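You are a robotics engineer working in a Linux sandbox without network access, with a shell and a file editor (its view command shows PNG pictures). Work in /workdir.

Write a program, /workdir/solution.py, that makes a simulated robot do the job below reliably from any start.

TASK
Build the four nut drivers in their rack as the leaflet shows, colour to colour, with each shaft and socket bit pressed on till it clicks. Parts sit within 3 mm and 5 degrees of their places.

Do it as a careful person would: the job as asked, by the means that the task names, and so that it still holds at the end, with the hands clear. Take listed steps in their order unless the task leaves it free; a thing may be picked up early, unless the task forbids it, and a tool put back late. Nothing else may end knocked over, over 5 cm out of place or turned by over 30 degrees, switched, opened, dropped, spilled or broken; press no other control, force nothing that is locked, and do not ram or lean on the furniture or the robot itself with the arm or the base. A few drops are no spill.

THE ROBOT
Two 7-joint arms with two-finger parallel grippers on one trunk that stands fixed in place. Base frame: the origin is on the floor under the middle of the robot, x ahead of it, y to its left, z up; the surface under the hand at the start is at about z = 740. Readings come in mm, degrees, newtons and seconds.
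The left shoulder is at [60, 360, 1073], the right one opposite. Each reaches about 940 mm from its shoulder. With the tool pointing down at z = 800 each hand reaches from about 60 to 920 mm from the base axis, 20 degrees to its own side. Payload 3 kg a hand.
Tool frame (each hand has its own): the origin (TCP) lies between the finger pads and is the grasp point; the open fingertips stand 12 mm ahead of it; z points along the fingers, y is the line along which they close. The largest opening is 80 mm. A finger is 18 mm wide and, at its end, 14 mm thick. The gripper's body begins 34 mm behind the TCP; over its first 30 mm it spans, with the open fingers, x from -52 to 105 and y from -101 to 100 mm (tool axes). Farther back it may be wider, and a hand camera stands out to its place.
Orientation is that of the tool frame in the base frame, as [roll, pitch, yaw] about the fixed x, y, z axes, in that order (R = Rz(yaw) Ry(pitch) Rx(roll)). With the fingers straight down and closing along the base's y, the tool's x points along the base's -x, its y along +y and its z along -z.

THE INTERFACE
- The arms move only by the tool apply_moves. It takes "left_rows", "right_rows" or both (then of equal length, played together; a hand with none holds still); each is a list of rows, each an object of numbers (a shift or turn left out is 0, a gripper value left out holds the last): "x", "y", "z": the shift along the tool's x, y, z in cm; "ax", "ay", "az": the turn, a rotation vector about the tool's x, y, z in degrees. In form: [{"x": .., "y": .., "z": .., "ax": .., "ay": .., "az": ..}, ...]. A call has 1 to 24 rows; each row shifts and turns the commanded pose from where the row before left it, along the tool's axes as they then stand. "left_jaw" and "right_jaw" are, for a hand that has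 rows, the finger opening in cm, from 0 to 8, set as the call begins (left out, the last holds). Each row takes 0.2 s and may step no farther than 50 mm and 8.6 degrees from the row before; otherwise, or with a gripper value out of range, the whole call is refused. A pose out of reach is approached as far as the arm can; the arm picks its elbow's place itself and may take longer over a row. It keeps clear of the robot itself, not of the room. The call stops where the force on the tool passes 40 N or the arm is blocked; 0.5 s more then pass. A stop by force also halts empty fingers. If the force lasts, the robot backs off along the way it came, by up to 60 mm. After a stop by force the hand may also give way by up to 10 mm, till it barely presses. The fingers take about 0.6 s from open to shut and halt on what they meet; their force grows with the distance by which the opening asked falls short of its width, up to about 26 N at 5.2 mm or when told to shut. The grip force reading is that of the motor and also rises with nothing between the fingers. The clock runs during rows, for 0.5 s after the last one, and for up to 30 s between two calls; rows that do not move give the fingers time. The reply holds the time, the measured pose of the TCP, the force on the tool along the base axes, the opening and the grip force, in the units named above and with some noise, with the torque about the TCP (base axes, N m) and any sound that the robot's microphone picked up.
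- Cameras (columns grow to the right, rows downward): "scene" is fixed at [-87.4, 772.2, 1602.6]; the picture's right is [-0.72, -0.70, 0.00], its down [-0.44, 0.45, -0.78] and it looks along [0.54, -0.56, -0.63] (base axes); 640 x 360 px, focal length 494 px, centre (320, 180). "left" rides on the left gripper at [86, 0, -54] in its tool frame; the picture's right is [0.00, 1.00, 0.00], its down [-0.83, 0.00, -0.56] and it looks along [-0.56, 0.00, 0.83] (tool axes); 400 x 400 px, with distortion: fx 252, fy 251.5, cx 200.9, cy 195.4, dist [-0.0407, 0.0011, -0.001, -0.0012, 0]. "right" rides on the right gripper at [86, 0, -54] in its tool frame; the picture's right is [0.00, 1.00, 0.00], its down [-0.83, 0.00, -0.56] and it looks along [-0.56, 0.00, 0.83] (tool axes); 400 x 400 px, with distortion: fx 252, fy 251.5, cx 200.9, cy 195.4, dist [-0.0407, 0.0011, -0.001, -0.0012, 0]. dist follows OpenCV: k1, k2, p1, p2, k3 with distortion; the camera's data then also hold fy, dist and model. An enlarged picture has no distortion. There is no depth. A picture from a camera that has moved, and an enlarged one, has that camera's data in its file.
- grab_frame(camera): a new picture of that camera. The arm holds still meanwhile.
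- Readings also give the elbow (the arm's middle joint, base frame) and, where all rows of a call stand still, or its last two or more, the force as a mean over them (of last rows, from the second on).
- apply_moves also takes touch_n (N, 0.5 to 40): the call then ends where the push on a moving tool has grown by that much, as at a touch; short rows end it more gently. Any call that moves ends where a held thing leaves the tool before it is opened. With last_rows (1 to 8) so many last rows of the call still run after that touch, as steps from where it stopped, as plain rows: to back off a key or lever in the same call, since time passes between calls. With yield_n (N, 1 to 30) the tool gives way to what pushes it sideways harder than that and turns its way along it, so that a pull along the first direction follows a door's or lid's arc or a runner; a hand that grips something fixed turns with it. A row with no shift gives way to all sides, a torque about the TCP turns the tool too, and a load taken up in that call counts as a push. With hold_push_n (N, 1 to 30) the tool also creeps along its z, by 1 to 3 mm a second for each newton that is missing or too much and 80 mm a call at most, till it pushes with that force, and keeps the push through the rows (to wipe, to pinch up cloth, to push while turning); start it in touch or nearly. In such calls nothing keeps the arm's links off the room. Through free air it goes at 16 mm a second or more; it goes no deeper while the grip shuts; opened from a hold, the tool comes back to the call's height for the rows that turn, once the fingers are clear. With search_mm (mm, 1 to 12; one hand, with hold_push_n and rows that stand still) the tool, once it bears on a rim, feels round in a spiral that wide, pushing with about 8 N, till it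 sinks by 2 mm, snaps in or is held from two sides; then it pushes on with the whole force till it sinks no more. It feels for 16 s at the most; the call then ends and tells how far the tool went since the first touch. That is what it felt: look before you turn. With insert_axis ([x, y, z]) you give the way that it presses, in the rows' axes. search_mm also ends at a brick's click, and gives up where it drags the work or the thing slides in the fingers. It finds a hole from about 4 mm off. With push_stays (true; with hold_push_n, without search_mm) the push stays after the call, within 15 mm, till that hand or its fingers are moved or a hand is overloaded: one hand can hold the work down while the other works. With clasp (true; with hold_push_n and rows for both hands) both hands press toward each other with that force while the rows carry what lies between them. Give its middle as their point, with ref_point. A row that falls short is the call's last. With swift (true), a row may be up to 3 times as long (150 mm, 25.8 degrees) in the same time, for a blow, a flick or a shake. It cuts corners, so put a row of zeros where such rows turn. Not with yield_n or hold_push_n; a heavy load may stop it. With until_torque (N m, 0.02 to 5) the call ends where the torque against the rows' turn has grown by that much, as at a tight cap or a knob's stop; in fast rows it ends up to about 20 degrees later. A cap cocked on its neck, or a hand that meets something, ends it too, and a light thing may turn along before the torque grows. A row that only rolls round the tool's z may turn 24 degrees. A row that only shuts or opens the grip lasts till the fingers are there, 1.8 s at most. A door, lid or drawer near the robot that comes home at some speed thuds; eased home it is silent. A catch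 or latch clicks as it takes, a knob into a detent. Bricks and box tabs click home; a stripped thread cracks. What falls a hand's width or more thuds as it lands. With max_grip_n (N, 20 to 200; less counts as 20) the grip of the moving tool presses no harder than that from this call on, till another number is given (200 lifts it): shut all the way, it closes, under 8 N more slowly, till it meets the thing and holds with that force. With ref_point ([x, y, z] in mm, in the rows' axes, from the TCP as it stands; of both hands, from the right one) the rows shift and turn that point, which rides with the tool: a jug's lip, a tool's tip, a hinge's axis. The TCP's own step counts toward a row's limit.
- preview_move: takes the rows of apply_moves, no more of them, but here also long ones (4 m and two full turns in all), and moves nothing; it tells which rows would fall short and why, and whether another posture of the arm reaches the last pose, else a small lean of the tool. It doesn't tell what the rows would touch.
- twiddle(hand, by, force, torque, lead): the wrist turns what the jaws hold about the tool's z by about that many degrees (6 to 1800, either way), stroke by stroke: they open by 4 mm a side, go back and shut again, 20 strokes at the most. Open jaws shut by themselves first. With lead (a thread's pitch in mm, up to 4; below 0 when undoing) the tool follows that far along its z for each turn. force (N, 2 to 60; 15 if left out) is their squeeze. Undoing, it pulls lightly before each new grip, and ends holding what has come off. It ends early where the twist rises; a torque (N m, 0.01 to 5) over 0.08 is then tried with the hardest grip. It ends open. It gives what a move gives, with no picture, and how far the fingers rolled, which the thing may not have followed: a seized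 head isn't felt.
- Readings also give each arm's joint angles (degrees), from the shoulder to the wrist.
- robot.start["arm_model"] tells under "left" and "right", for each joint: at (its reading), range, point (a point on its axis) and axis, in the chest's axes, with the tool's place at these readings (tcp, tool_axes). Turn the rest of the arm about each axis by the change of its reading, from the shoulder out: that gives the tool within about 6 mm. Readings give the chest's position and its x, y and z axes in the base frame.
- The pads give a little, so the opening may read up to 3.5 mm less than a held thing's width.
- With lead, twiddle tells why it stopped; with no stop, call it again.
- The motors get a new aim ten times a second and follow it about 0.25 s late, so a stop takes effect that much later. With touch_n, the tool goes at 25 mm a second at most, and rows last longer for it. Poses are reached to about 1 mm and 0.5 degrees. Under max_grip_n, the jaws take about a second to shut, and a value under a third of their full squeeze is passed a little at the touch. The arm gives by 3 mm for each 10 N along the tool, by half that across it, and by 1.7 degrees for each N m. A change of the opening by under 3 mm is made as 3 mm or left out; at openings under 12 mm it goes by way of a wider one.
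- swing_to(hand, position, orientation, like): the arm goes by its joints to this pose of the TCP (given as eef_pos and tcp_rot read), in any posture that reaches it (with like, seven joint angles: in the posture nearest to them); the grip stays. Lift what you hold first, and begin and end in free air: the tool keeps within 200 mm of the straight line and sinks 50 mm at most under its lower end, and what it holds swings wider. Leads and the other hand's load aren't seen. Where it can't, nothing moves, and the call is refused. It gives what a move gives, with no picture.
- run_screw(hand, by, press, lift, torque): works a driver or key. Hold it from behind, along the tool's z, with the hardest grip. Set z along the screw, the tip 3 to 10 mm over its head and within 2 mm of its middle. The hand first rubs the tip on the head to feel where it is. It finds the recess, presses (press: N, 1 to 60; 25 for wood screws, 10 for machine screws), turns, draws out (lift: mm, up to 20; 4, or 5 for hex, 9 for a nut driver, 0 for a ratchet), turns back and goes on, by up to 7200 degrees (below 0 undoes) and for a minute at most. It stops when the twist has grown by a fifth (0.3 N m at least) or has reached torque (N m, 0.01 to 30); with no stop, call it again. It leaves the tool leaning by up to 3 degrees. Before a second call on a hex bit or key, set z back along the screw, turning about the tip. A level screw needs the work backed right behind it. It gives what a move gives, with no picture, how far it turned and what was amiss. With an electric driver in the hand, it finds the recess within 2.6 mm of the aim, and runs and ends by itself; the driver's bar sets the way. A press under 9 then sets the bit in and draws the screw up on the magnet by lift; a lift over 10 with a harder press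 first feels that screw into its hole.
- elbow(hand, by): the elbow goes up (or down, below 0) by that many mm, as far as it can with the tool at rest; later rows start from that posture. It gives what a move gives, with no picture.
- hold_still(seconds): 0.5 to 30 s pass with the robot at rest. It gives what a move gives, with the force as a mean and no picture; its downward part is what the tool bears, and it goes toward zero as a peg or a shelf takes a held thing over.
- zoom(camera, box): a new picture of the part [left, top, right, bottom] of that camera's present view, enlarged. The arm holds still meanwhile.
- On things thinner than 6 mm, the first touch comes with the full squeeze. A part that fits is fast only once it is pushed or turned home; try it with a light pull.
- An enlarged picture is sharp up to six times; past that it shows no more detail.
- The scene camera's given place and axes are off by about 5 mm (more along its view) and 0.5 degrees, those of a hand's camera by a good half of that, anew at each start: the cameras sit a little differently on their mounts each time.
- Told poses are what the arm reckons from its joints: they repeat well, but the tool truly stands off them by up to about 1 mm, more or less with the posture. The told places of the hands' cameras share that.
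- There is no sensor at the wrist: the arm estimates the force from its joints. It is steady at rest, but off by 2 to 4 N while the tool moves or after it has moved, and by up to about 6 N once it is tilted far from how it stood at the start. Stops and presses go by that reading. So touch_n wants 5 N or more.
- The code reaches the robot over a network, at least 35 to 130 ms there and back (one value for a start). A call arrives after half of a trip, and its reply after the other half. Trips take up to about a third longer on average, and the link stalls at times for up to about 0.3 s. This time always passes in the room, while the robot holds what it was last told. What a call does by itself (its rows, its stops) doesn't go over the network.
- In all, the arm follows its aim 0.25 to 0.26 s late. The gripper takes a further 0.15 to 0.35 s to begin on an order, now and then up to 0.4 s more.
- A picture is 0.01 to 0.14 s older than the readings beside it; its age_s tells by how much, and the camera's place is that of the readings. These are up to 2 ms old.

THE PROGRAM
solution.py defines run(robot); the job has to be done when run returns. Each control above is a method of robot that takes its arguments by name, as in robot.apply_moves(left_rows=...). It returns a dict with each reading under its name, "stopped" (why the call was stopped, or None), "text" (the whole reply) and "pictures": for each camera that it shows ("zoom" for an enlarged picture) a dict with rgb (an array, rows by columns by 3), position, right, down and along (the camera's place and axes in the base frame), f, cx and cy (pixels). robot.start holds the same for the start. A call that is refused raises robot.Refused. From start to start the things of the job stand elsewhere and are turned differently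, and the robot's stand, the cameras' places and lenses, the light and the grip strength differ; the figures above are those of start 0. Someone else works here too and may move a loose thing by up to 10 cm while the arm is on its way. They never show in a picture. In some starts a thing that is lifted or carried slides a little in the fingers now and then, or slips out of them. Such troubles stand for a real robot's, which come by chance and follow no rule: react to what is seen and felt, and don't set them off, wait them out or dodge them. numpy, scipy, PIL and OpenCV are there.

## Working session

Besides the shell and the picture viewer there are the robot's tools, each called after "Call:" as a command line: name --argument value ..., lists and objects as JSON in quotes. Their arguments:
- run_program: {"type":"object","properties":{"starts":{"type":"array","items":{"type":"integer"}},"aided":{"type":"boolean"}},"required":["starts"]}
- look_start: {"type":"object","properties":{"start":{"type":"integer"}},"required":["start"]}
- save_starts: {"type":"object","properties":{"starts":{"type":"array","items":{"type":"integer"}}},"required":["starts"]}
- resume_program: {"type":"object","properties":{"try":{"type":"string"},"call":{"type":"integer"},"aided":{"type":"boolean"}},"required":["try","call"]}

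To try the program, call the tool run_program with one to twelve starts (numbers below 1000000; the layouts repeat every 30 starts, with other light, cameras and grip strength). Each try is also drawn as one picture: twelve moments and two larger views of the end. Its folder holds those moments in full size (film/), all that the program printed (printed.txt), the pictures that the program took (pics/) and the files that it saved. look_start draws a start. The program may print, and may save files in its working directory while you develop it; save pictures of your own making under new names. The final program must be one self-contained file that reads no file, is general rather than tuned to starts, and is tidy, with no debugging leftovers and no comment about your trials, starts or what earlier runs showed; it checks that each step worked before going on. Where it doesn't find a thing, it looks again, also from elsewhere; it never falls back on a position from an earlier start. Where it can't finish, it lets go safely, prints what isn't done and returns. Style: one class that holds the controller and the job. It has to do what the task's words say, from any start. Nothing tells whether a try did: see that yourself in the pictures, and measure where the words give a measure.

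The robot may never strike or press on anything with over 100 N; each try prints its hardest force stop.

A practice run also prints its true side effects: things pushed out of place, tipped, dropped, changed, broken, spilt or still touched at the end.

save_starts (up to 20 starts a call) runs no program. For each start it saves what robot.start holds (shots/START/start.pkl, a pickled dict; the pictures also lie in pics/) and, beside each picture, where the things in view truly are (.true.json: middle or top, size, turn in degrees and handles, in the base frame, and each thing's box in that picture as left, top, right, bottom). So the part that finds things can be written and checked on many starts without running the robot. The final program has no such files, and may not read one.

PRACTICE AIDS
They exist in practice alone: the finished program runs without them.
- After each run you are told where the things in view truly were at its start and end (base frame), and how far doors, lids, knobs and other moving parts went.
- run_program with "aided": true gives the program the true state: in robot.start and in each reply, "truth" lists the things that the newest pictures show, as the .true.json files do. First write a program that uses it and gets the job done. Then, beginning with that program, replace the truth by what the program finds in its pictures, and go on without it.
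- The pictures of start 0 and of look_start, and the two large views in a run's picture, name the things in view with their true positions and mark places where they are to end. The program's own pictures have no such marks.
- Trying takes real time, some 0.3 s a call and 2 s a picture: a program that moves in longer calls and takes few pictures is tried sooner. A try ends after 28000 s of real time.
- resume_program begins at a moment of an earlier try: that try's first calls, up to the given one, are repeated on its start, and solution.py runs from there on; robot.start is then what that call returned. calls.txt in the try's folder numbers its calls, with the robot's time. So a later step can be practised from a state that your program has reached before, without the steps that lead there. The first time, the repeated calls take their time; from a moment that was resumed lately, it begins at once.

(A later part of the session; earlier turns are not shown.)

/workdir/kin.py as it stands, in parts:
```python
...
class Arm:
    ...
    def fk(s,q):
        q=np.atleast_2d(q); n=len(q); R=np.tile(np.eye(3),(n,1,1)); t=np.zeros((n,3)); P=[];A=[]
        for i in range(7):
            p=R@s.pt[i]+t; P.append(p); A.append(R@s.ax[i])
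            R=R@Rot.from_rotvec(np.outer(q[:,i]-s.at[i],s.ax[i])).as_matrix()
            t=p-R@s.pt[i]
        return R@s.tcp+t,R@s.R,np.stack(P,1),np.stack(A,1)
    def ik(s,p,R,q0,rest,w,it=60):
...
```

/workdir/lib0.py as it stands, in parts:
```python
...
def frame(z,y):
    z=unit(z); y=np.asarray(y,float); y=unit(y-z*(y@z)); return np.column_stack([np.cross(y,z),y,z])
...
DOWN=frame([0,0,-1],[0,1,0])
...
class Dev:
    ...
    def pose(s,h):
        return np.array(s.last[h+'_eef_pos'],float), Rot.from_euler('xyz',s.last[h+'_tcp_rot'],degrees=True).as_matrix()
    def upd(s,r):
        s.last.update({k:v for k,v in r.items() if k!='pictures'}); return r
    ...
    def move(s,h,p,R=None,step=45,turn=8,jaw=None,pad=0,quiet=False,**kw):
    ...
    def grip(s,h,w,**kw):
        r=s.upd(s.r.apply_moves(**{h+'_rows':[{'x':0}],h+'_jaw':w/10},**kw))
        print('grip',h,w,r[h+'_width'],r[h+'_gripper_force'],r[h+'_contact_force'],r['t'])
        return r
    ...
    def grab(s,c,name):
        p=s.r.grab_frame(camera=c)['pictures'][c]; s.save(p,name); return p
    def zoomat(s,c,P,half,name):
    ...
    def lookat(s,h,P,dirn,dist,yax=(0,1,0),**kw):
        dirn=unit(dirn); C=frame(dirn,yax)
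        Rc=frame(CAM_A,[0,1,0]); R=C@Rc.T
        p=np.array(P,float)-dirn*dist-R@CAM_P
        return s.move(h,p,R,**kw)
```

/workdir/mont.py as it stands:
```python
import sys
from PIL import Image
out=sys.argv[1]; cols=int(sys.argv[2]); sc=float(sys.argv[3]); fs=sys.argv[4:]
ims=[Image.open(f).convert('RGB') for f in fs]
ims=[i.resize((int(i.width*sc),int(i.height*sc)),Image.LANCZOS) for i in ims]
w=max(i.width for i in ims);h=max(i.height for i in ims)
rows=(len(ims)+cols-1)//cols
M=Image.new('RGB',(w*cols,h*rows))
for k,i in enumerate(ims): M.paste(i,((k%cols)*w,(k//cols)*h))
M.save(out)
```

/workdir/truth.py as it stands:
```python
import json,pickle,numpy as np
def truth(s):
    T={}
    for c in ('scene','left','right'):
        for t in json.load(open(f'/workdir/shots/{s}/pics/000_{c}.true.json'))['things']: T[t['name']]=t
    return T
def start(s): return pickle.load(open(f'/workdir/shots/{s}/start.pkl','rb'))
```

```bash
cd /workdir; cat > ho.py <<'E'
from truth import *
from kin import *
np.set_printoptions(precision=0,suppress=True,linewidth=170)
st=start(0); arms={h:Arm(st,h) for h in ('left','right')}
def unit(v): return v/np.linalg.norm(v,axis=-1,keepdims=True)
def solve(h,p,R):
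    a=arms[h]; best=None
    for j7 in (-150,-45,60):
        q0=np.tile(a.at,(len(p),1)); q0[:,6]=np.radians(j7)
        q,e=a.ik(p,R,q0,a.at,1.0)
        m=np.degrees(np.minimum(q-a.lim[:,0],a.lim[:,1]-q)).min(1); m[e>0.003]=-1
        if best is None: best=[q,m]
        else:
            k=m>best[1]; best[0][k]=q[k]; best[1][k]=m[k]
    return best
for A,B,sg in (('right','left',1),('left','right',-1)):
  for P in ([450,0,930],[550,0,980]):
    C=[]
    for az in (0,30,60,90):
        for el in (0,20,45):
            C.append((az,el))
    C=np.array(C); az,el=np.radians(C.T)
    zA=np.stack([np.cos(az)*np.cos(el),sg*np.sin(az)*np.cos(el),-np.sin(el)],1)
    u=np.stack([np.cos(az)*np.sin(el),sg*np.sin(az)*np.sin(el),np.cos(el)],1)
    p=np.tile(np.array(P,float),(len(C),1))
    out=[]
    for cam in (-1,1):
        RA=np.stack([cam*u,np.cross(zA,cam*u),zA],2); out.append(solve(A,p,RA))
    for s in (1,-1):
        RB=np.stack([np.cross(s*zA,-u),s*zA,-u],2); out.append(solve(B,p+u*24,RB))
    print(A,P)
    for i,c in enumerate(C): print(c,' A camdown',np.degrees(out[0][0][i]),int(out[0][1][i]),'| up',int(out[1][1][i]),'| B',np.degrees(out[2][0][i]),int(out[2][1][i]),int(out[3][1][i]))
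E
time python3 ho.py
```

```text
right [450, 0, 930]
[0 0]  A camdown [ -29.   69.   73.  156.  164.  115. -209.] -1 | up 30 | B [ 25.   6.  17. 130.  -3.  44. -45.] 44 -1
[ 0 20]  A camdown [-44. -73. 110. 149.  28. -12.  66.] 21 | up 31 | B [ 18.  16.  21. 116.   8.  65. -55.] 58 3
[ 0 45]  A camdown [-50. -42. 105. 148.  17.  -2.  50.] 26 | up 34 | B [ 11.  33.  27.  96.  12.  91. -56.] 65 2
[30  0]  A camdown [  19.   12.   28.  158.  164.   80. -189.] -1 | up 2 | B [ 27.   6.  16. 130.  -2.  44. -16.] 44 15
[30 20]  A camdown [  32.    5.   13.  149.  164.   45. -191.] -1 | up 6 | B [ 20.  11.  17. 123.  18.  56. -34.] 50 32
[30 45]  A camdown [133.  53. -78. 139. 125.  22. -70.] 30 | up 31 | B [  9.  22.  22. 113.  31.  74. -45.] 61 24
[60  0]  A camdown [  24.   13.    9.  151.  152.   75. -174.] 11 | up 13 | B [ 29.   6.  14. 130.  -2.  44.  14.] 44 44
[60 20]  A camdown [  28.    6.   10.  146.  150.   44. -166.] 13 | up 13 | B [ 23.   6.  14. 131.  27.  43. -12.] 42 17
[60 45]  A camdown [  41.    7.    5.  136.  127.   11. -137.] 37 | up 36 | B [ 15.  10.  14. 129.  54.  56. -39.] 44 -1
[90  0]  A camdown [   9.   20.   14.  140.  109.   78. -162.] 33 | up 34 | B [ 30.   6.  12. 130.  -2.  44.  44.] 44 44
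[90 20]  A camdown [  15.   11.   14.  141.  105.   56. -151.] 33 | up 33 | B [ 27.   2.  14. 139.  31.  29.  15.] 35 35
[90 45]  A camdown [  16.    7.   22.  139.   83.   32. -125.] 35 | up 35 | B [ 25.   2.  11. 141.  81.  35. -33.] 33 -1
right [550, 0, 980]
[0 0]  A camdown [  17.   10.   34.  155.  164.   84. -197.] -1 | up 37 | B [ 20.  15.  17. 110.  -5.  56. -50.] 63 -1
[ 0 20]  A camdown [-62. -66. 106. 139.  21. -16.  57.] 16 | up 42 | B [ 15.  27.  21.  92.   2.  80. -55.] 72 0
[ 0 45]  A camdown [ 24.  10.  14. 127. -83.  28. 109.] 10 | up 46 | B [ 13.  49.  25.  61.   7. 111. -53.] 50 -1
[30  0]  A camdown [  25.   12.   13.  142.  164.   64. -187.] -1 | up -1 | B [ 23.  14.  14. 110.  -4.  56. -21.] 63 14
[30 20]  A camdown [  51.    9.  -14.  131.  164.   30. -186.] -1 | up -1 | B [ 15.  21.  18. 101.  12.  69. -33.] 72 15
[30 45]  A camdown [ 53.  13. -10. 138.  25. -17. -14.] 16 | up 34 | B [  5.  34.  24.  88.  24.  87. -39.] 65 12
[60  0]  A camdown [  22.   14.    6.  137.  144.   65. -165.] 20 | up 21 | B [ 26.  14.  11. 110.  -3.  56.   9.] 63 42
[60 20]  A camdown [  28.   10.    5.  132.  135.   37. -152.] 29 | up 28 | B [ 17.  15.  14. 111.  20.  56. -10.] 62 47
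[60 45]  A camdown [  18.   11.   22.  127.   89.   11. -106.] 43 | up 44 | B [  7.  19.  17. 110.  44.  65. -30.] 64 32
[90  0]  A camdown [   3.   23.   17.  125.  103.   75. -150.] 48 | up 48 | B [ 28.  14.   8. 110.  -2.  56.  38.] 63 63
[90 20]  A camdown [   7.   16.   18.  125.   92.   56. -138.] 48 | up 48 | B [ 21.  10.  12. 121.  23.  41.  17.] 53 49
[90 45]  A camdown [   4.   13.   28.  124.   63.   37. -110.] 49 | up 49 | B [ 17.   9.  12. 125.  64.  42. -21.] 48 8
left [450, 0, 930]
[0 0]  A camdown [  37.    2.   33.  174.  164.   92. -183.] -1 | up 31 | B [ -13.   11.   56.  129.  -13.   45. -209.] -1 44
[ 0 20]  A camdown [-43. -74. 108. 150.  21. -12.  72.] 21 | up 31 | B [ -28.   44.   76.  114.  -29.   71. -208.] 0 58
[ 0 45]  A camdown [ 63.  24.   3. 127.  97. -33. -43.] -1 | up 34 | B [ 28.  31.   6.  95.  20.  94. 118.] 1 65
[30  0]  A camdown [  29.   11.   19.  158.  164.   80. -187.] -1 | up 3 | B [   5.    8.   37.  130.   -7.   44. -193.] 16 44
[30 20]  A camdown [  41.    4.    5.  149.  164.   45. -190.] -1 | up 6 | B [ -38.   47.   81.  122.  -32.   60. -179.] 30 50
[30 45]  A camdown [135.  57. -79. 140. 124.  26. -67.] 29 | up 29 | B [ -38.   63.   79.  114.  -21.   70. -188.] 21 61
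[60  0]  A camdown [  33.   12.    1.  152.  153.   76. -173.] 11 | up 12 | B [   9.    7.   34.  130.   -6.   44. -163.] 44 44
[60 20]  A camdown [  36.    6.    3.  146.  150.   44. -166.] 13 | up 13 | B [   4.    7.   34.  132.   24.   42. -190.] 18 42
[60 45]  A camdown [  48.    7.   -2.  136.  126.   12. -136.] 37 | up 37 | B [  -9.   13.   39.  130.   49.   53. -209.] -1 44
[90  0]  A camdown [  16.   19.    7.  140.  110.   80. -162.] 33 | up 33 | B [  12.    7.   31.  130.   -5.   44. -134.] 44 44
[90 20]  A camdown [  22.   10.    7.  141.  105.   58. -151.] 33 | up 33 | B [  14.    2.   26.  139.   30.   29. -165.] 35 35
[90 45]  A camdown [  24.    6.   14.  139.   84.   33. -125.] 35 | up 35 | B [  16.    3.   20.  141.   80.   35. -209.] -1 33
left [550, 0, 980]
[0 0]  A camdown [  28.    9.   24.  155.  164.   83. -196.] -1 | up 36 | B [ -24.   32.   68.  109.  -33.   63. -209.] -1 63
[ 0 20]  A camdown [-61. -67. 104. 139.  15. -16.  64.] 16 | up 43 | B [ -19.   50.   71.   90.  -31.   86. -209.] -1 71
[ 0 45]  A camdown [ 31.  10.   6. 127. -82.  27. 108.] 10 | up 46 | B [  -6.   67.   69.   60.  -24.  114. -209.] -1 49
[30  0]  A camdown [  33.   11.    5.  142.  164.   64. -185.] -1 | up -1 | B [  -7.   20.   47.  110.  -17.   57. -192.] 16 63
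[30 20]  A camdown [ -45.   51.   81.  135. -158.   46.  116.] 3 | up -1 | B [ -22.   37.   64.  101.  -15.   69. -195.] 13 72
[30 45]  A camdown [ 59.  13. -18. 139.  17. -17.  -5.] 16 | up 32 | B [ -23.   54.   67.   88.   -7.   84. -199.] 10 64
[60  0]  A camdown [  30.   14.   -2.  137.  144.   66. -163.] 19 | up 20 | B [  -0.   18.   39.  110.  -13.   57. -165.] 44 63
[60 20]  A camdown [  36.    9.   -3.  132.  135.   38. -151.] 29 | up 29 | B [ -33.   38.   73.  111.  -19.   55. -164.] 44 62
[60 45]  A camdown [  26.   10.   14.  127.   90.   12. -107.] 45 | up 45 | B [ -43.   63.   82.  112.  -21.   55. -168.] 35 64
[90  0]  A camdown [   9.   22.   10.  125.  104.   77. -150.] 48 | up 48 | B [   4.   17.   34.  110.  -11.   56. -136.] 63 63
[90 20]  A camdown [  14.   15.   10.  125.   93.   58. -138.] 48 | up 48 | B [  -7.   12.   41.  121.   14.   40. -157.] 51 53
[90 45]  A camdown [  11.   12.   20.  124.   65.   38. -111.] 49 | up 50 | B [   1.   10.   28.  126.   62.   39. -199.] 9 48
real	0m0.839s
user	0m0.993s
sys	0m0.044s
```

```bash
cd /workdir; cat > lib1.py <<'E'
class Dev1(Dev):
    def __init__(s,robot):
        super().__init__(robot)
        import pickle
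        st=robot.start if 'arm_model' in robot.start else pickle.load(open('/workdir/shots/0/start.pkl','rb'))
        s.arms={h:Arm(st,h) for h in ('left','right')}
    def go(s,h,p,R,**kw):
        a=s.arms[h]; p=np.array(p,float); q0=np.radians(s.last[h+'_joint angles'])
        Q=np.tile(a.at,(3,1)); Q[:,6]=np.radians([-150,-45,60])
        q,e=a.ik(np.tile(p,(3,1)),np.tile(R,(3,1,1)),Q,a.at,1.0)
        m=np.degrees(np.minimum(q-a.lim[:,0],a.lim[:,1]-q)).min(1); m[e>0.003]=-1
        q=q[m.argmax()]
        p0,R0=s.pose(h)
        n=int(max(1,np.linalg.norm(p-p0)/45,np.degrees(np.abs(q-q0)).max()/8))+1
        while True:
            t=np.linspace(0,1,n+1)[1:,None]
            Rs=a.fk(q0+(q-q0)*t)[1]; Rs[-1]=R; ps=p0+(p-p0)*t
            rows=[];pc,Rc=p0,R0
            for pp,RR in zip(ps,Rs): rows+=s.rows(pc,Rc,pp,RR,49,8.5); pc,Rc=pp,RR
            if len(rows)==n: break
            n+=1
        for i in range(0,len(rows),24): r=s.upd(s.r.apply_moves(**{h+'_rows':rows[i:i+24]},**kw))
        print('go',np.degrees(q).round(),m.max().round(),len(rows))
        return s.move(h,p,R)
    def show(s,r,h):
        print('   ',{k:v for k,v in r.items() if k not in('text','pictures') and not k.startswith(('chest','left' if h=='right' else 'right')) and 'elbow' not in k and 'joint' not in k})
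E
cat > e4.py <<'E'
def run(robot):
    d=Dev1(robot); Z=np.array([0,0,1.])
    d.grip('right',45); d.grip('left',45)
    d.move('right',[630,-245,850],DOWN); d.move('right',[630,-245,765],DOWN,step=25)
    d.grip('right',0)
    d.move('right',[630,-245,900],DOWN)
    def hand(P,off,el=0,rise=60):
        el=np.radians(el); zA=np.array([0,np.cos(el),-np.sin(el)]); u=np.array([0,np.sin(el),np.cos(el)])
        RA=np.column_stack([-u,np.cross(zA,-u),zA]); RB=frame(-u,zA)
        return RA,RB,u,zA
    P=np.array([550,0,940.])
    RA,RB,u,zA=hand(P,0)
    d.go('left',P+u*130,RB)
    d.go('right',P-zA*3,RA)
    d.grab('left','a0'); d.grab('scene','a1')
    d.move('left',P+u*36,RB,step=20)
    d.grip('left',0)
    d.grab('left','a2'); d.grab('scene','a3')
    d.grip('right',45)
    d.move('right',P-zA*120,RA)
    d.go('left',[645,120,900],DOWN)
    d.move('left',[645,120,882],DOWN)
    r=d.move('left',[645,120,830],DOWN,touch_n=10); d.show(r,'left')
    d.grip('left',45)
    d.move('left',[645,120,940],DOWN)
    d.lookat('left',[645,120,847],[0.02,0,-1],130)
    d.zoomat('left',[645,120,847],18,'b0')
    d.grip('left',25)
    d.move('left',[520,190,900],DOWN)
    d.move('left',[520,190,816],DOWN,step=25)
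    d.grip('left',0)
    d.move('left',[520,190,925],DOWN,step=25)
    d.move('left',[645,120,920],DOWN); d.move('left',[645,120,920],DOWN)
    d.grab('left','b1')
    for z in list(range(914,890,-4))+list(range(890,868,-1)):
        r=d.move('left',[645,120,z],DOWN,pad=2,quiet=True); d.show(r,'left')
        if r['left_contact_force'][2]>32: break
    d.grip('left',25)
    d.move('left',[645,120,980],DOWN)
    d.grab('left','b2')
E
cat lib0.py kin.py lib1.py e4.py > solution.py
```

```text
(no output)
```

Call:
run_program --starts '[0]'

```text
start 0: the program ran to its end; ended at 75 s after 65 calls; force stops 0; side effects: none; picture: runs/008_start0/film.png
truly, at the start (base frame, mm): red driver handle middle [630.0, -245.0, 762.0], turned -90.0 degrees; yellow driver handle middle [630.0, 240.0, 762.0], turned -90.0 degrees; green driver handle middle [630.0, -180.0, 762.0], turned -90.0 degrees; blue driver handle middle [630.0, 305.0, 762.0], turned -90.0 degrees; red driver shaft middle [520.0, 190.0, 800.0], turned -90.0 degrees; red socket bit middle [504.0, -227.0, 755.0], turned 94.0 degrees; yellow driver shaft middle [520.0, 90.0, 800.0], turned -90.0 degrees; yellow socket bit middle [592.0, -312.0, 747.0], turned 107.0 degrees; green driver shaft middle [520.0, 240.0, 800.0], turned -90.0 degrees; green socket bit middle [695.0, -311.0, 748.0], turned 158.0 degrees; blue driver shaft middle [520.0, 140.0, 800.0], turned -90.0 degrees; blue socket bit middle [505.0, 42.0, 758.0], turned -104.0 degrees; driver board middle [600.0, 30.0, 762.0], turned -90.0 degrees; driver rack middle [645.0, 30.0, 772.0], turned -90.0 degrees; nut driver leaflet middle [902.0, 92.0, 873.0], turned -93.0 degrees
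truly, at the end (base frame, mm): red driver handle middle [612.0, 251.0, 784.0], turned 7.0 degrees; yellow driver handle middle [630.0, 239.0, 762.0], turned -90.0 degrees; green driver handle middle [630.0, -180.0, 762.0], turned -90.0 degrees; blue driver handle middle [630.0, 306.0, 762.0], turned -90.0 degrees; red driver shaft middle [657.0, 129.0, 804.0], turned -123.0 degrees; yellow driver shaft middle [520.0, 90.0, 800.0], turned -90.0 degrees; green driver shaft middle [520.0, 240.0, 800.0], turned -90.0 degrees; green socket bit middle [695.0, -311.0, 748.0], turned 158.0 degrees; blue driver shaft middle [520.0, 140.0, 800.0], turned -90.0 degrees; blue socket bit middle [505.0, 42.0, 758.0], turned -104.0 degrees; driver rack middle [645.0, 30.0, 772.0], turned -90.0 degrees; driver board middle [600.0, 30.0, 762.0], turned -90.0 degrees; nut driver leaflet middle [902.0, 92.0, 873.0], turned -93.0 degrees
ce': [0.92, 0.01, 0.75], 'left_torque': [-0.06, 0.06, 0.06], 'left_width': 11.0, 'left_gripper_force': 26.2}
    {'stopped': None, 't': 64.7, 'left_eef_pos': [644.4, 119.5, 876.1], 'left_tcp_rot': [-180.0, -0.1, 180.0], 'left_contact_force': [0.4, 0.3, -0.2], 'left_mean force': [0.39, 0.24, -0.14], 'left_torque': [-0.03, 0.02, 0.13], 'left_width': 11.0, 'left_gripper_force': 25.7}
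    {'stopped': None, 't': 65.8, 'left_eef_pos': [645.6, 119.3, 875.0], 'left_tcp_rot': [179.7, 0.3, 180.0], 'left_contact_force': [0.3, 1.1, 1.8], 'left_mean force': [0.26, 1.08, 1.77], 'left_torque': [-0.17, -0.04, 0.13], 'left_width': 11.0, 'left_gripper_force': 26.5}
    {'stopped': None, 't': 67.0, 'left_eef_pos': [645.1, 120.3, 874.0], 'left_tcp_rot': [-179.9, -0.1, -180.0], 'left_contact_force': [-0.2, 0.0, 1.4], 'left_mean force': [-0.17, 0.0, 1.43], 'left_torque': [-0.07, -0.19, 0.1], 'left_width': 11.0, 'left_gripper_force': 25.8}
    {'stopped': None, 't': 68.2, 'left_eef_pos': [645.2, 120.3, 873.0], 'left_tcp_rot': [-179.9, -0.1, -180.0], 'left_contact_force': [-0.5, 1.0, 1.5], 'left_mean force': [-0.4, 0.84, 1.45], 'left_torque': [-0.27, -0.15, 0.12], 'left_width': 11.0, 'left_gripper_force': 25.4}
    {'stopped': None, 't': 69.3, 'left_eef_pos': [645.1, 120.1, 871.7], 'left_tcp_rot': [-180.0, -0.1, -180.0], 'left_contact_force': [0.1, 0.9, 1.6], 'left_mean force': [0.16, 0.88, 1.62], 'left_torque': [-0.26, -0.04, 0.18], 'left_width': 11.0, 'left_gripper_force': 25.3}
    {'stopped': None, 't': 70.5, 'left_eef_pos': [644.8, 120.0, 871.5], 'left_tcp_rot': [-179.9, -0.1, -180.0], 'left_contact_force': [0.5, 0.0, 0.2], 'left_mean force': [0.41, 0.19, 0.57], 'left_torque': [-0.11, -0.05, 0.14], 'left_width': 11.0, 'left_gripper_force': 25.9}
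    {'stopped': None, 't': 71.7, 'left_eef_pos': [644.7, 120.1, 869.9], 'left_tcp_rot': [179.7, 0.3, 180.0], 'left_contact_force': [0.9, 0.5, 0.4], 'left_mean force': [0.77, 0.26, 0.5], 'left_torque': [-0.12, 0.02, 0.15], 'left_width': 11.0, 'left_gripper_force': 26.0}
    {'stopped': None, 't': 72.8, 'left_eef_pos': [644.8, 120.3, 868.8], 'left_tcp_rot': [-179.9, -0.1, -180.0], 'left_contact_force': [1.1, 0.7, -0.3], 'left_mean force': [0.96, 0.68, -0.23], 'left_torque': [-0.19, -0.05, 0.12], 'left_width': 11.0, 'left_gripper_force': 25.5}
grip left 25 25.1 0.1 [1.0, 0.7, 0.0] 73.8
left t 74.9 to [645. 120. 980.] err [-0.5 -0.1 -1. ] rot [ 0.   0.1 -0. ] F [0.6, 0.1, -1.7] w 25.1 J [15.8, 19.8, 7.0, 106.0, -2.8, 54.5, 24.2] None []
```

```bash
cd /workdir/runs/008_start0; head -32 printed.txt | cut -c1-330; python3 ../../mont.py /tmp/m.png 3 1 a0.png a1.png a2.png a3.png b0.png b1.png
```

```text
grip right 45 45.1 0.0 [0.1, 0.1, 0.0] 1.1
grip left 45 45.1 0.1 [-0.1, 0.2, -0.2] 2.3
right t 4.1 to [ 630. -245.  850.] err [-0.4 -0.1  0.6] rot [0.  0.1 0. ] F [-1.0, -1.8, 1.6] w 45.1 J [5.9, 24.8, 5.4, 120.5, -3.9, 35.1, 14.0] None []
right t 5.4 to [ 630. -245.  765.] err [ 0.3 -0.4 -0.5] rot [0. 0. 0.] F [-0.8, -0.2, 0.8] w 45.1 J [7.0, 35.9, 4.0, 118.2, -5.4, 26.1, 15.0] None []
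grip right 0 24.4 26.1 [-0.9, -0.1, 0.5] 7.1
right t 8.5 to [ 630. -245.  900.] err [-0.3  0.2 -0.3] rot [0.  0.1 0. ] F [0.2, -0.6, -1.5] w 24.4 J [5.8, 19.1, 5.7, 120.4, -2.9, 40.7, 13.4] None []
go [ 28.  11.   9. 105.  -2.  64.  38.] 69.0 4
left t 10.8 to [ 550.    0. 1070.] err [-0.3  0.1  0.1] rot [-0.  -0.1 -0.1] F [0.3, -1.1, 0.5] w 45.1 J [26.3, 10.5, 10.8, 105.4, -2.3, 64.2, 38.0] None []
go [   2.   29.   18.  124.  102.   74. -154.] 50.0 21
right t 16.4 to [550.  -3. 940.] err [ 0.5 -1.1 -0.1] rot [ 0.2  0.  -0. ] F [-2.5, 1.7, -0.7] w 24.4 J [-31.8, 43.4, 54.7, 123.6, 87.3, 53.5, -155.6] None []
left t 18.2 to [550.   0. 976.] err [ 0.1 -0.   0.7] rot [ 0.  -0.1  0.4] F [0.0, 0.4, 0.2] w 45.1 J [26.4, 16.2, 10.5, 111.9, -3.8, 52.1, 38.5] None []
grip left 0 24.9 25.9 [0.9, -0.9, 0.1] 19.9
grip right 45 44.4 0.1 [-2.2, 1.4, -0.3] 21.4
right t 22.5 to [ 550. -120.  940.] err [-0.9  0.7 -0.4] rot [0.4 0.  0. ] F [-1.3, 1.5, -1.1] w 44.4 J [-44.0, 37.0, 50.9, 129.5, 78.3, 64.5, -152.5] None []
go [ 20.  26.   3. 109.  -2.  45.  23.] 65.0 4
left t 24.8 to [645. 120. 900.] err [-0.4 -0.3  0.1] rot [0.1 0.2 0.1] F [-0.3, -0.8, -0.3] w 24.9 J [17.0, 26.5, 5.7, 108.5, -3.4, 45.3, 24.4] None []
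left t 25.6 to [645. 120. 882.] err [ 0.1 -0.5  0.1] rot [-0.2 -0.3 -0.5] F [0.4, 0.0, 0.3] w 24.9 J [17.5, 28.2, 5.2, 108.9, -4.1, 42.9, 25.5] None []
left t 26.8 to [645. 120. 830.] err [ 0.8  0.2 47.6] rot [-0.3 -0.2 -0.4] F [0.2, 0.2, 1.0] w 24.9 J [17.5, 28.7, 5.2, 108.7, -4.1, 42.6, 25.4] stopped in row 1 (left hand): the force on the tool changed by as much as was asked; the commanded pose now lies on the row's line, as far along as the tool got []
    {'stopped': "stopped in row 1 (left hand): the force on the tool changed by as much as was asked; the commanded pose now lies on the row's line, as far along as the tool got", 't': 26.8, 'left_eef_pos': [645.8, 120.2, 877.6], 'left_tcp_rot': [179.7, 0.2, -179.6], 'left_contact_force': [0.2, 0.2, 1.0], 'left_torque': [-0.02, 
grip left 45 44.9 0.0 [0.1, 0.0, 0.5] 28.0
left t 29.0 to [645. 120. 940.] err [-0.3  0.5 -0.1] rot [0.1 0.2 0.1] F [1.1, 0.2, 0.0] w 44.9 J [16.8, 22.8, 5.9, 107.7, -2.8, 49.8, 24.0] None []
left t 30.6 to [685.1 120.  884.8] err [-0.8 -0.7 -0.2] rot [ 0.2 -0.2 -0.2] F [1.0, 0.3, 0.0] w 44.9 J [13.8, 58.4, 7.7, 53.6, 4.2, 99.3, 19.4] None []
grip left 25 24.9 0.1 [1.5, 1.0, 0.7] 32.0
left t 33.8 to [520. 190. 900.] err [0.5 0.9 0.7] rot [-0.1  0.2  0.1] F [2.2, 0.8, 0.2] w 24.9 J [13.8, 6.6, 6.3, 138.9, -1.3, 34.8, 21.0] None []
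left t 35.2 to [520. 190. 816.] err [ 0.  -0.7 -0.7] rot [-0.1  0.2  0.1] F [1.4, 0.4, 0.8] w 24.9 J [14.7, 18.9, 5.0, 138.6, -4.2, 22.9, 23.3] None []
grip left 0 11.0 26.2 [1.6, 0.5, 0.8] 36.4
left t 37.9 to [520. 190. 925.] err [-0.5  0.5  0. ] rot [-0.  -0.   0.1] F [0.3, -0.6, -0.9] w 11.0 J [13.6, 3.2, 6.6, 138.8, -0.6, 38.0, 20.6] None []
left t 39.3 to [645. 120. 920.] err [0.2 0.3 1.4] rot [ 0.  -0.1  0.2] F [-0.5, 0.7, 0.1] w 11.0 J [16.1, 24.5, 6.7, 108.1, -3.8, 47.6, 24.6] None []
left t 40.1 to [645. 120. 920.] err [ 0.5  0.2 -0.1] rot [-0.  -0.1 -0.4] F [-0.1, 1.1, 0.8] w 11.0 J [16.2, 24.6, 6.6, 108.2, -3.8, 47.3, 25.1] None []
    {'stopped': None, 't': 41.4, 'left_eef_pos': [645.1, 120.2, 914.0], 'left_tcp_rot': [180.0, 0.1, 179.9], 'left_contact_force': [0.7, 0.8, 0.7], 'left_mean force': [0.75, 0.83, 0.62], 'left_torque': [-0.19, 0.04, 0.13], 'left_width': 11.0, 'left_gripper_force': 26.4}
    {'stopped': None, 't': 42.5, 'left_eef_pos': [644.4, 119.3, 910.2], 'left_tcp_rot': [180.0, 0.1, 179.9], 'left_contact_force': [1.0, 0.3, 0.1], 'left_mean force': [0.9, 0.32, 0.31], 'left_torque': [-0.14, -0.01, 0.04], 'left_width': 11.0, 'left_gripper_force': 26.0}
    {'stopped': None, 't': 43.7, 'left_eef_pos': [645.7, 120.3, 906.3], 'left_tcp_rot': [180.0, 0.1, 179.9], 'left_contact_force': [0.9, 0.3, 1.4], 'left_mean force': [0.73, 0.4, 1.26], 'left_torque': [-0.08, -0.04, 0.0], 'left_width': 11.0, 'left_gripper_force': 25.4}
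```

View /tmp/m.png

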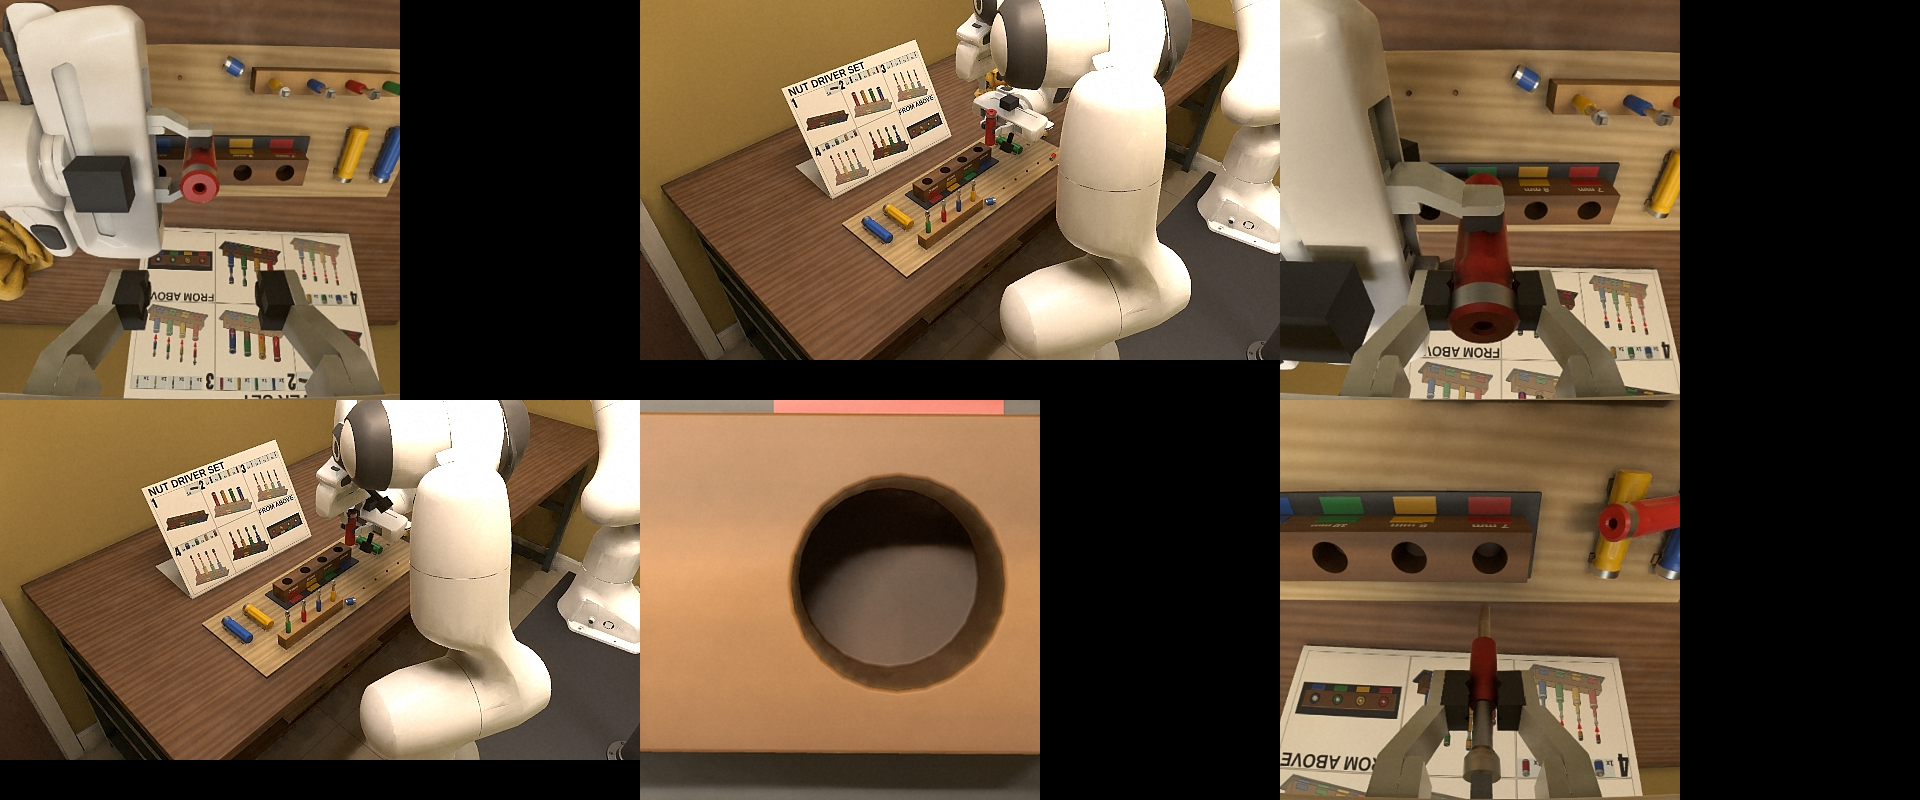

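```bash
cd /workdir; sed -n 14,24p runs/008_start0/calls.txt; cat > e5.py <<'E'
def run(robot):
    d=Dev1(robot); Z=np.array([0,0,1.])
    def say(r): print('  >',r['t'],r['left_eef_pos'],r['left_tcp_rot'],r['left_contact_force'],r.get('left_mean force'),r['left_width'],r['stopped'],{k:v for k,v in r.items() if not k.startswith(('left_','right_','chest','t','pictures','stopped','left joints'))})
    d.move('left',[645,120,885],DOWN)
    d.lookat('right',[645,120,810],[0.4,0.87,-0.42],300,yax=[-0.87,0.4,0])
    d.zoomat('right',[645,120,815],40,'a0')
    d.zoomat('left',[645,120,815],40,'a1')
    d.move('left',[645,120,879],DOWN)
    r=d.upd(robot.apply_moves(left_rows=[{'x':0}]*3,hold_push_n=12,search_mm=5)); say(r); print(r['text'])
    r=d.move('left',np.array(r['left_eef_pos'])-[0,0,45],touch_n=10,step=10); say(r)
    d.grip('left',45)
    d.move('left',[645,120,940],DOWN)
    d.lookat('left',[645,120,847],[0.02,0,-1],130)
    d.zoomat('left',[645,120,847],18,'b0')
    d.zoomat('right',[645,120,825],40,'b1')
    d.grip('left',25)
    d.move('left',[520,190,900],DOWN)
    d.move('left',[520,190,816],DOWN,step=25)
    d.grip('left',0)
    d.move('left',[520,190,925],DOWN,step=25)
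    d.move('left',[645,120,916],DOWN); d.move('left',[645,120,916],DOWN)
    d.zoomat('right',[645,120,870],45,'b2')
    d.zoomat('left',[645,120,870],45,'b3')
    for z in list(range(912,890,-3))+list(range(890,866,-1)):
        r=d.move('left',[645,120,z],DOWN,pad=2,quiet=True); say(r)
        if r['left_contact_force'][2]>28: break
    d.grip('left',25)
    d.move('left',[645,120,980],DOWN)
    d.zoomat('right',[645,120,870],55,'b4')
E
cat lib0.py kin.py lib1.py e5.py > solution.py
```

```text
14 19.9 s apply_moves
15 19.9 s grab_frame
16 20.1 s grab_frame
17 21.4 s apply_moves
18 22.5 s apply_moves
19 24.0 s apply_moves
20 24.8 s apply_moves
21 25.6 s apply_moves
22 26.8 s apply_moves
23 28.0 s apply_moves
24 29.0 s apply_moves
```

Call:
resume_program --try "runs/008_start0" --call 20

```text
start 0: the program ran to its end; ended at 95 s after 56 calls; force stops 0; side effects: none; picture: runs/009_start0/film.png
truly, at the start (base frame, mm): red driver handle middle [630.0, -245.0, 762.0], turned -90.0 degrees; yellow driver handle middle [630.0, 240.0, 762.0], turned -90.0 degrees; green driver handle middle [630.0, -180.0, 762.0], turned -90.0 degrees; blue driver handle middle [630.0, 305.0, 762.0], turned -90.0 degrees; red driver shaft middle [520.0, 190.0, 800.0], turned -90.0 degrees; red socket bit middle [504.0, -227.0, 755.0], turned 94.0 degrees; yellow driver shaft middle [520.0, 90.0, 800.0], turned -90.0 degrees; yellow socket bit middle [592.0, -312.0, 747.0], turned 107.0 degrees; green driver shaft middle [520.0, 240.0, 800.0], turned -90.0 degrees; green socket bit middle [695.0, -311.0, 748.0], turned 158.0 degrees; blue driver shaft middle [520.0, 140.0, 800.0], turned -90.0 degrees; blue socket bit middle [505.0, 42.0, 758.0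], turned -104.0 degrees; driver board middle [600.0, 30.0, 762.0], turned -90.0 degrees; driver rack middle [645.0, 30.0, 772.0], turned -90.0 degrees; nut driver leaflet middle [902.0, 92.0, 873.0], turned -93.0 degrees
truly, at the end (base frame, mm): red driver handle middle [645.0, 126.0, 808.0], turned 16.0 degrees; yellow driver handle middle [630.0, 240.0, 762.0], turned -90.0 degrees; green driver handle middle [630.0, -180.0, 762.0], turned -90.0 degrees; blue driver handle middle [630.0, 305.0, 762.0], turned -90.0 degrees; red driver shaft middle [710.0, 39.0, 755.0], turned -3.0 degrees; yellow driver shaft middle [520.0, 90.0, 800.0], turned -90.0 degrees; green driver shaft middle [520.0, 240.0, 800.0], turned -90.0 degrees; blue driver shaft middle [520.0, 140.0, 800.0], turned -90.0 degrees; blue socket bit middle [507.0, 41.0, 758.0], turned -28.0 degrees; driver rack middle [645.0, 31.0, 772.0], turned -90.0 degrees; driver board middle [600.0, 30.0, 762.0], turned -90.0 degrees; nut driver leaflet middle [902.0, 92.0, 873.0], turned -93.0 degrees
5, 1.6] [0.96, 0.66, 1.52] 11.0 None {}
  > 67.4 [645.2, 120.5, 888.8] [-179.9, -0.5, -179.9] [-0.2, -1.4, 3.9] [-0.14, -1.52, 3.83] 11.0 None {}
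  > 68.6 [645.5, 120.2, 888.6] [-179.8, 0.3, -179.9] [-0.7, -1.0, 6.0] [-0.5, -1.0, 6.12] 11.0 None {}
  > 69.7 [645.2, 119.2, 886.2] [179.9, 0.0, 179.8] [0.8, -0.4, 5.4] [0.82, -0.45, 5.69] 10.8 None {}
  > 70.9 [645.1, 119.6, 886.0] [179.9, 0.1, 179.8] [1.7, -1.6, 7.2] [1.54, -1.41, 6.86] 10.8 None {}
  > 72.1 [645.7, 120.5, 883.5] [-179.9, 0.2, -179.6] [2.2, -0.8, 7.4] [2.1, -1.26, 7.41] 11.0 None {}
  > 73.2 [645.1, 120.7, 883.4] [-179.8, -0.3, 179.9] [2.9, -0.3, 7.1] [2.74, -0.4, 6.95] 11.0 None {}
  > 74.4 [645.3, 119.4, 882.7] [179.8, -0.1, -179.9] [0.6, -1.7, 7.7] [0.86, -1.28, 8.03] 11.0 None {}
  > 75.6 [645.5, 119.5, 881.9] [179.9, 0.0, -179.9] [1.5, -2.6, 8.7] [1.51, -2.48, 8.81] 11.0 None {}
  > 76.7 [642.7, 121.3, 874.5] [179.9, 0.0, 179.6] [0.2, 0.4, 0.9] [0.23, 0.26, 1.03] 11.0 None {}
  > 77.9 [644.8, 119.6, 878.7] [179.9, 0.0, -179.9] [0.0, 1.2, -1.1] [0.14, 1.08, -0.98] 11.0 None {}
  > 79.0 [645.5, 120.1, 878.4] [179.9, 0.0, -179.9] [0.0, 1.1, 0.5] [-0.04, 1.14, 0.38] 11.0 None {}
  > 80.2 [644.7, 119.6, 877.0] [179.9, 0.0, -179.9] [0.0, 0.5, 0.3] [0.07, 0.64, 0.33] 11.0 None {}
  > 81.4 [645.0, 120.4, 875.8] [-179.4, 0.0, -179.9] [0.2, 1.5, -0.3] [0.1, 1.23, 0.0] 11.0 None {}
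  > 82.5 [645.2, 119.8, 875.1] [179.9, 0.0, 179.6] [1.1, 0.3, 1.0] [0.52, 0.5, 0.31] 11.0 None {}
  > 83.7 [645.0, 119.7, 874.7] [179.9, 0.0, -179.9] [0.8, -0.7, 2.3] [0.85, -0.53, 2.07] 11.0 None {}
  > 84.9 [645.5, 119.8, 874.8] [-180.0, -0.1, -179.9] [-0.7, -1.1, 4.3] [-0.74, -1.1, 4.33] 11.0 None {}
  > 86.0 [643.9, 120.0, 871.4] [179.9, -0.1, -179.9] [-1.7, -1.2, 5.0] [-1.52, -1.02, 4.54] 11.0 None {}
  > 87.2 [644.3, 120.0, 871.4] [-180.0, -0.1, -180.0] [-3.5, -2.2, 5.0] [-3.53, -2.19, 5.01] 11.0 None {}
  > 88.4 [645.4, 119.2, 871.1] [-180.0, -0.1, -180.0] [-4.3, -2.7, 8.5] [-4.41, -2.36, 8.17] 11.0 None {}
  > 89.5 [645.4, 119.4, 870.8] [-179.9, 0.6, 180.0] [-3.7, -1.5, 10.5] [-3.56, -1.49, 10.29] 11.0 None {}
  > 90.7 [645.7, 119.8, 870.2] [-179.8, -0.1, 179.8] [-4.0, -2.9, 14.9] [-3.13, -2.73, 14.4] 11.0 None {}
  > 91.9 [645.0, 119.3, 868.6] [-179.8, -0.1, 179.8] [-5.6, -3.6, 18.1] [-5.51, -3.36, 18.15] 11.0 None {}
grip left 25 25.1 0.0 [0.7, 1.0, -0.1] 93.9
left t 95.1 to [645. 120. 980.] err [-0.2  2.5 -9.5] rot [-0.5  0.  -0.3] F [1.6, 1.3, -0.7] w 25.1 J [16.2, 20.3, 6.5, 106.5, -3.4, 53.6, 24.7] None []
```

```bash
cd /workdir/runs/009_start0; head -52 printed.txt | cut -c1-330 | grep -v '^right_\|^left_\|^chest'; python3 ../../mont.py /tmp/m.png 4 1.1 a0.png a1.png b[0-4].png
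```

```text
left t 25.6 to [645. 120. 885.] err [-0.2 -0.3 -0.1] rot [-0.2 -0.3 -0.5] F [1.2, -0.3, 1.1] w 24.9 J [17.4, 27.8, 5.2, 108.9, -4.0, 43.3, 25.5] None []
right t 27.7 to [572.7 -37.4 930.6] err [ 0.2 -0.8  0.9] rot [0.1 0.1 0.2] F [0.3, -0.9, 1.2] w 44.4 J [0.8, 17.2, 33.1, 129.6, 43.0, 12.2, -75.1] None []
left t 28.8 to [645. 120. 879.] err [0.4 0.2 0.7] rot [0.1 0.1 0.1] F [1.2, -0.4, 0.3] w 24.9 J [17.0, 28.5, 5.5, 108.7, -3.6, 43.1, 24.5] None []
  > 37.9 [646.5, 124.8, 844.5] [179.5, -0.3, -180.0] [1.3, -0.1, 1.6] [0.07, 0.41, 7.34] 24.9 stopped in row 3 (left hand): it sank and bears again, or is held from two sides; the commanded pose is now the measured one {}
t: 37.9
left joints allow a turn about the tool's z of: [260.0, -120.0]
the left tool went since the first touch: [1.0, 4.7, -32.9]
stopped in row 3 (left hand): it sank and bears again, or is held from two sides; the commanded pose is now the measured one
left t 39.0 to [646.5 124.8 799.5] err [ 0.2 -0.1 45. ] rot [-0.  -0.   0.1] F [0.1, -0.3, 1.2] w 24.9 J [17.4, 32.3, 4.8, 108.4, -4.5, 40.0, 24.8] stopped in row 2 (left hand): the force on the tool changed by as much as was asked; the commanded pose now lies on the row's line, as far along as the tool got []
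  > 39.0 [646.7, 124.7, 844.5] [179.5, -0.3, 179.9] [0.1, -0.3, 1.2] None 24.9 stopped in row 2 (left hand): the force on the tool changed by as much as was asked; the commanded pose now lies on the row's line, as far along as the tool got {}
grip left 45 44.9 0.1 [0.4, -0.4, 0.2] 40.2
left t 41.4 to [645. 120. 940.] err [ 0.1  0.3 -0.4] rot [ 0.  -0.1  0.1] F [1.3, 0.5, -0.8] w 44.9 J [16.9, 22.8, 5.8, 107.7, -2.9, 49.5, 24.1] None []
left t 43.1 to [685.1 120.  884.8] err [ 0.2  0.1 -0.1] rot [-0.1 -0.  -0. ] F [0.8, 0.0, 1.2] w 44.9 J [13.9, 59.0, 7.6, 52.5, 4.1, 100.0, 19.2] None []
grip left 25 24.9 0.1 [2.2, 0.0, 1.4] 44.5
left t 47.0 to [520. 190. 900.] err [ 0.7 -1.3  0. ] rot [ 0.3  0.1 -0.1] F [0.1, 0.6, -0.6] w 24.9 J [13.8, 6.7, 6.4, 138.9, -0.8, 34.4, 21.0] None []
left t 49.2 to [520. 190. 816.] err [-1.4  1.   0.1] rot [-0.1 -0.1 -0.1] F [1.2, 0.0, 0.4] w 24.9 J [14.8, 18.5, 4.8, 139.2, -4.5, 22.4, 23.6] None []
grip left 0 11.0 26.0 [1.1, -1.0, 0.9] 50.3
left t 51.9 to [520. 190. 925.] err [-0.1  0.1 -0.6] rot [-0.1  0.  -0.1] F [0.3, -0.1, -1.9] w 11.0 J [13.8, 3.4, 6.5, 138.7, -0.9, 38.0, 21.0] None []
left t 53.5 to [645. 120. 916.] err [ 0.4 -0.9  0. ] rot [0.  0.2 0. ] F [-0.1, -0.1, -0.3] w 11.0 J [16.3, 25.2, 6.6, 107.9, -3.8, 47.3, 24.8] None []
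left t 54.3 to [645. 120. 916.] err [0.4 0.6 0.4] rot [ 0.   0.2 -0.1] F [-0.8, -0.4, -0.8] w 11.0 J [16.1, 25.1, 6.6, 108.1, -3.7, 47.2, 24.7] None []
  > 55.7 [644.6, 119.4, 911.1] [180.0, 0.2, 179.7] [1.1, -0.1, -0.1] [0.65, 0.15, -0.18] 11.0 None {}
  > 56.9 [645.1, 120.3, 909.4] [180.0, 0.1, 179.8] [-0.6, -0.8, -0.7] [-0.52, -0.71, -0.57] 11.0 None {}
  > 58.1 [645.1, 119.9, 906.0] [-180.0, 0.1, -179.7] [-0.8, 0.8, -0.8] [-0.93, 0.72, -0.62] 11.0 None {}
  > 59.2 [644.7, 119.9, 902.7] [-179.9, 0.0, 179.8] [1.9, 1.1, 1.3] [1.62, 0.88, 1.17] 11.0 None {}
  > 60.4 [644.5, 119.9, 900.3] [179.9, -0.3, -179.9] [-0.6, -0.1, -0.4] [-0.51, 0.1, -0.07] 11.0 None {}
  > 61.6 [645.3, 120.8, 896.8] [-179.7, 0.1, -179.9] [0.9, 0.9, 0.3] [0.52, 0.59, 0.75] 11.0 None {}
  > 62.7 [645.3, 119.1, 894.2] [179.6, 0.1, -179.9] [0.1, 1.6, 0.3] [0.34, 1.49, 0.42] 11.0 None {}
  > 63.9 [645.2, 120.3, 891.6] [180.0, -0.3, 179.6] [0.1, 0.4, 1.8] [0.31, 0.39, 1.91] 11.0 None {}
  > 65.1 [644.4, 120.2, 889.4] [180.0, 0.3, -179.9] [0.5, -0.2, 1.7] [0.6, -0.06, 1.3] 11.0 None {}
  > 66.2 [645.0, 119.1, 889.4] [180.0, 0.3, -179.9] [1.1, 0.5, 1.6] [0.96, 0.66, 1.52] 11.0 None {}
  > 67.4 [645.2, 120.5, 888.8] [-179.9, -0.5, -179.9] [-0.2, -1.4, 3.9] [-0.14, -1.52, 3.83] 11.0 None {}
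  > 68.6 [645.5, 120.2, 888.6] [-179.8, 0.3, -179.9] [-0.7, -1.0, 6.0] [-0.5, -1.0, 6.12] 11.0 None {}
```

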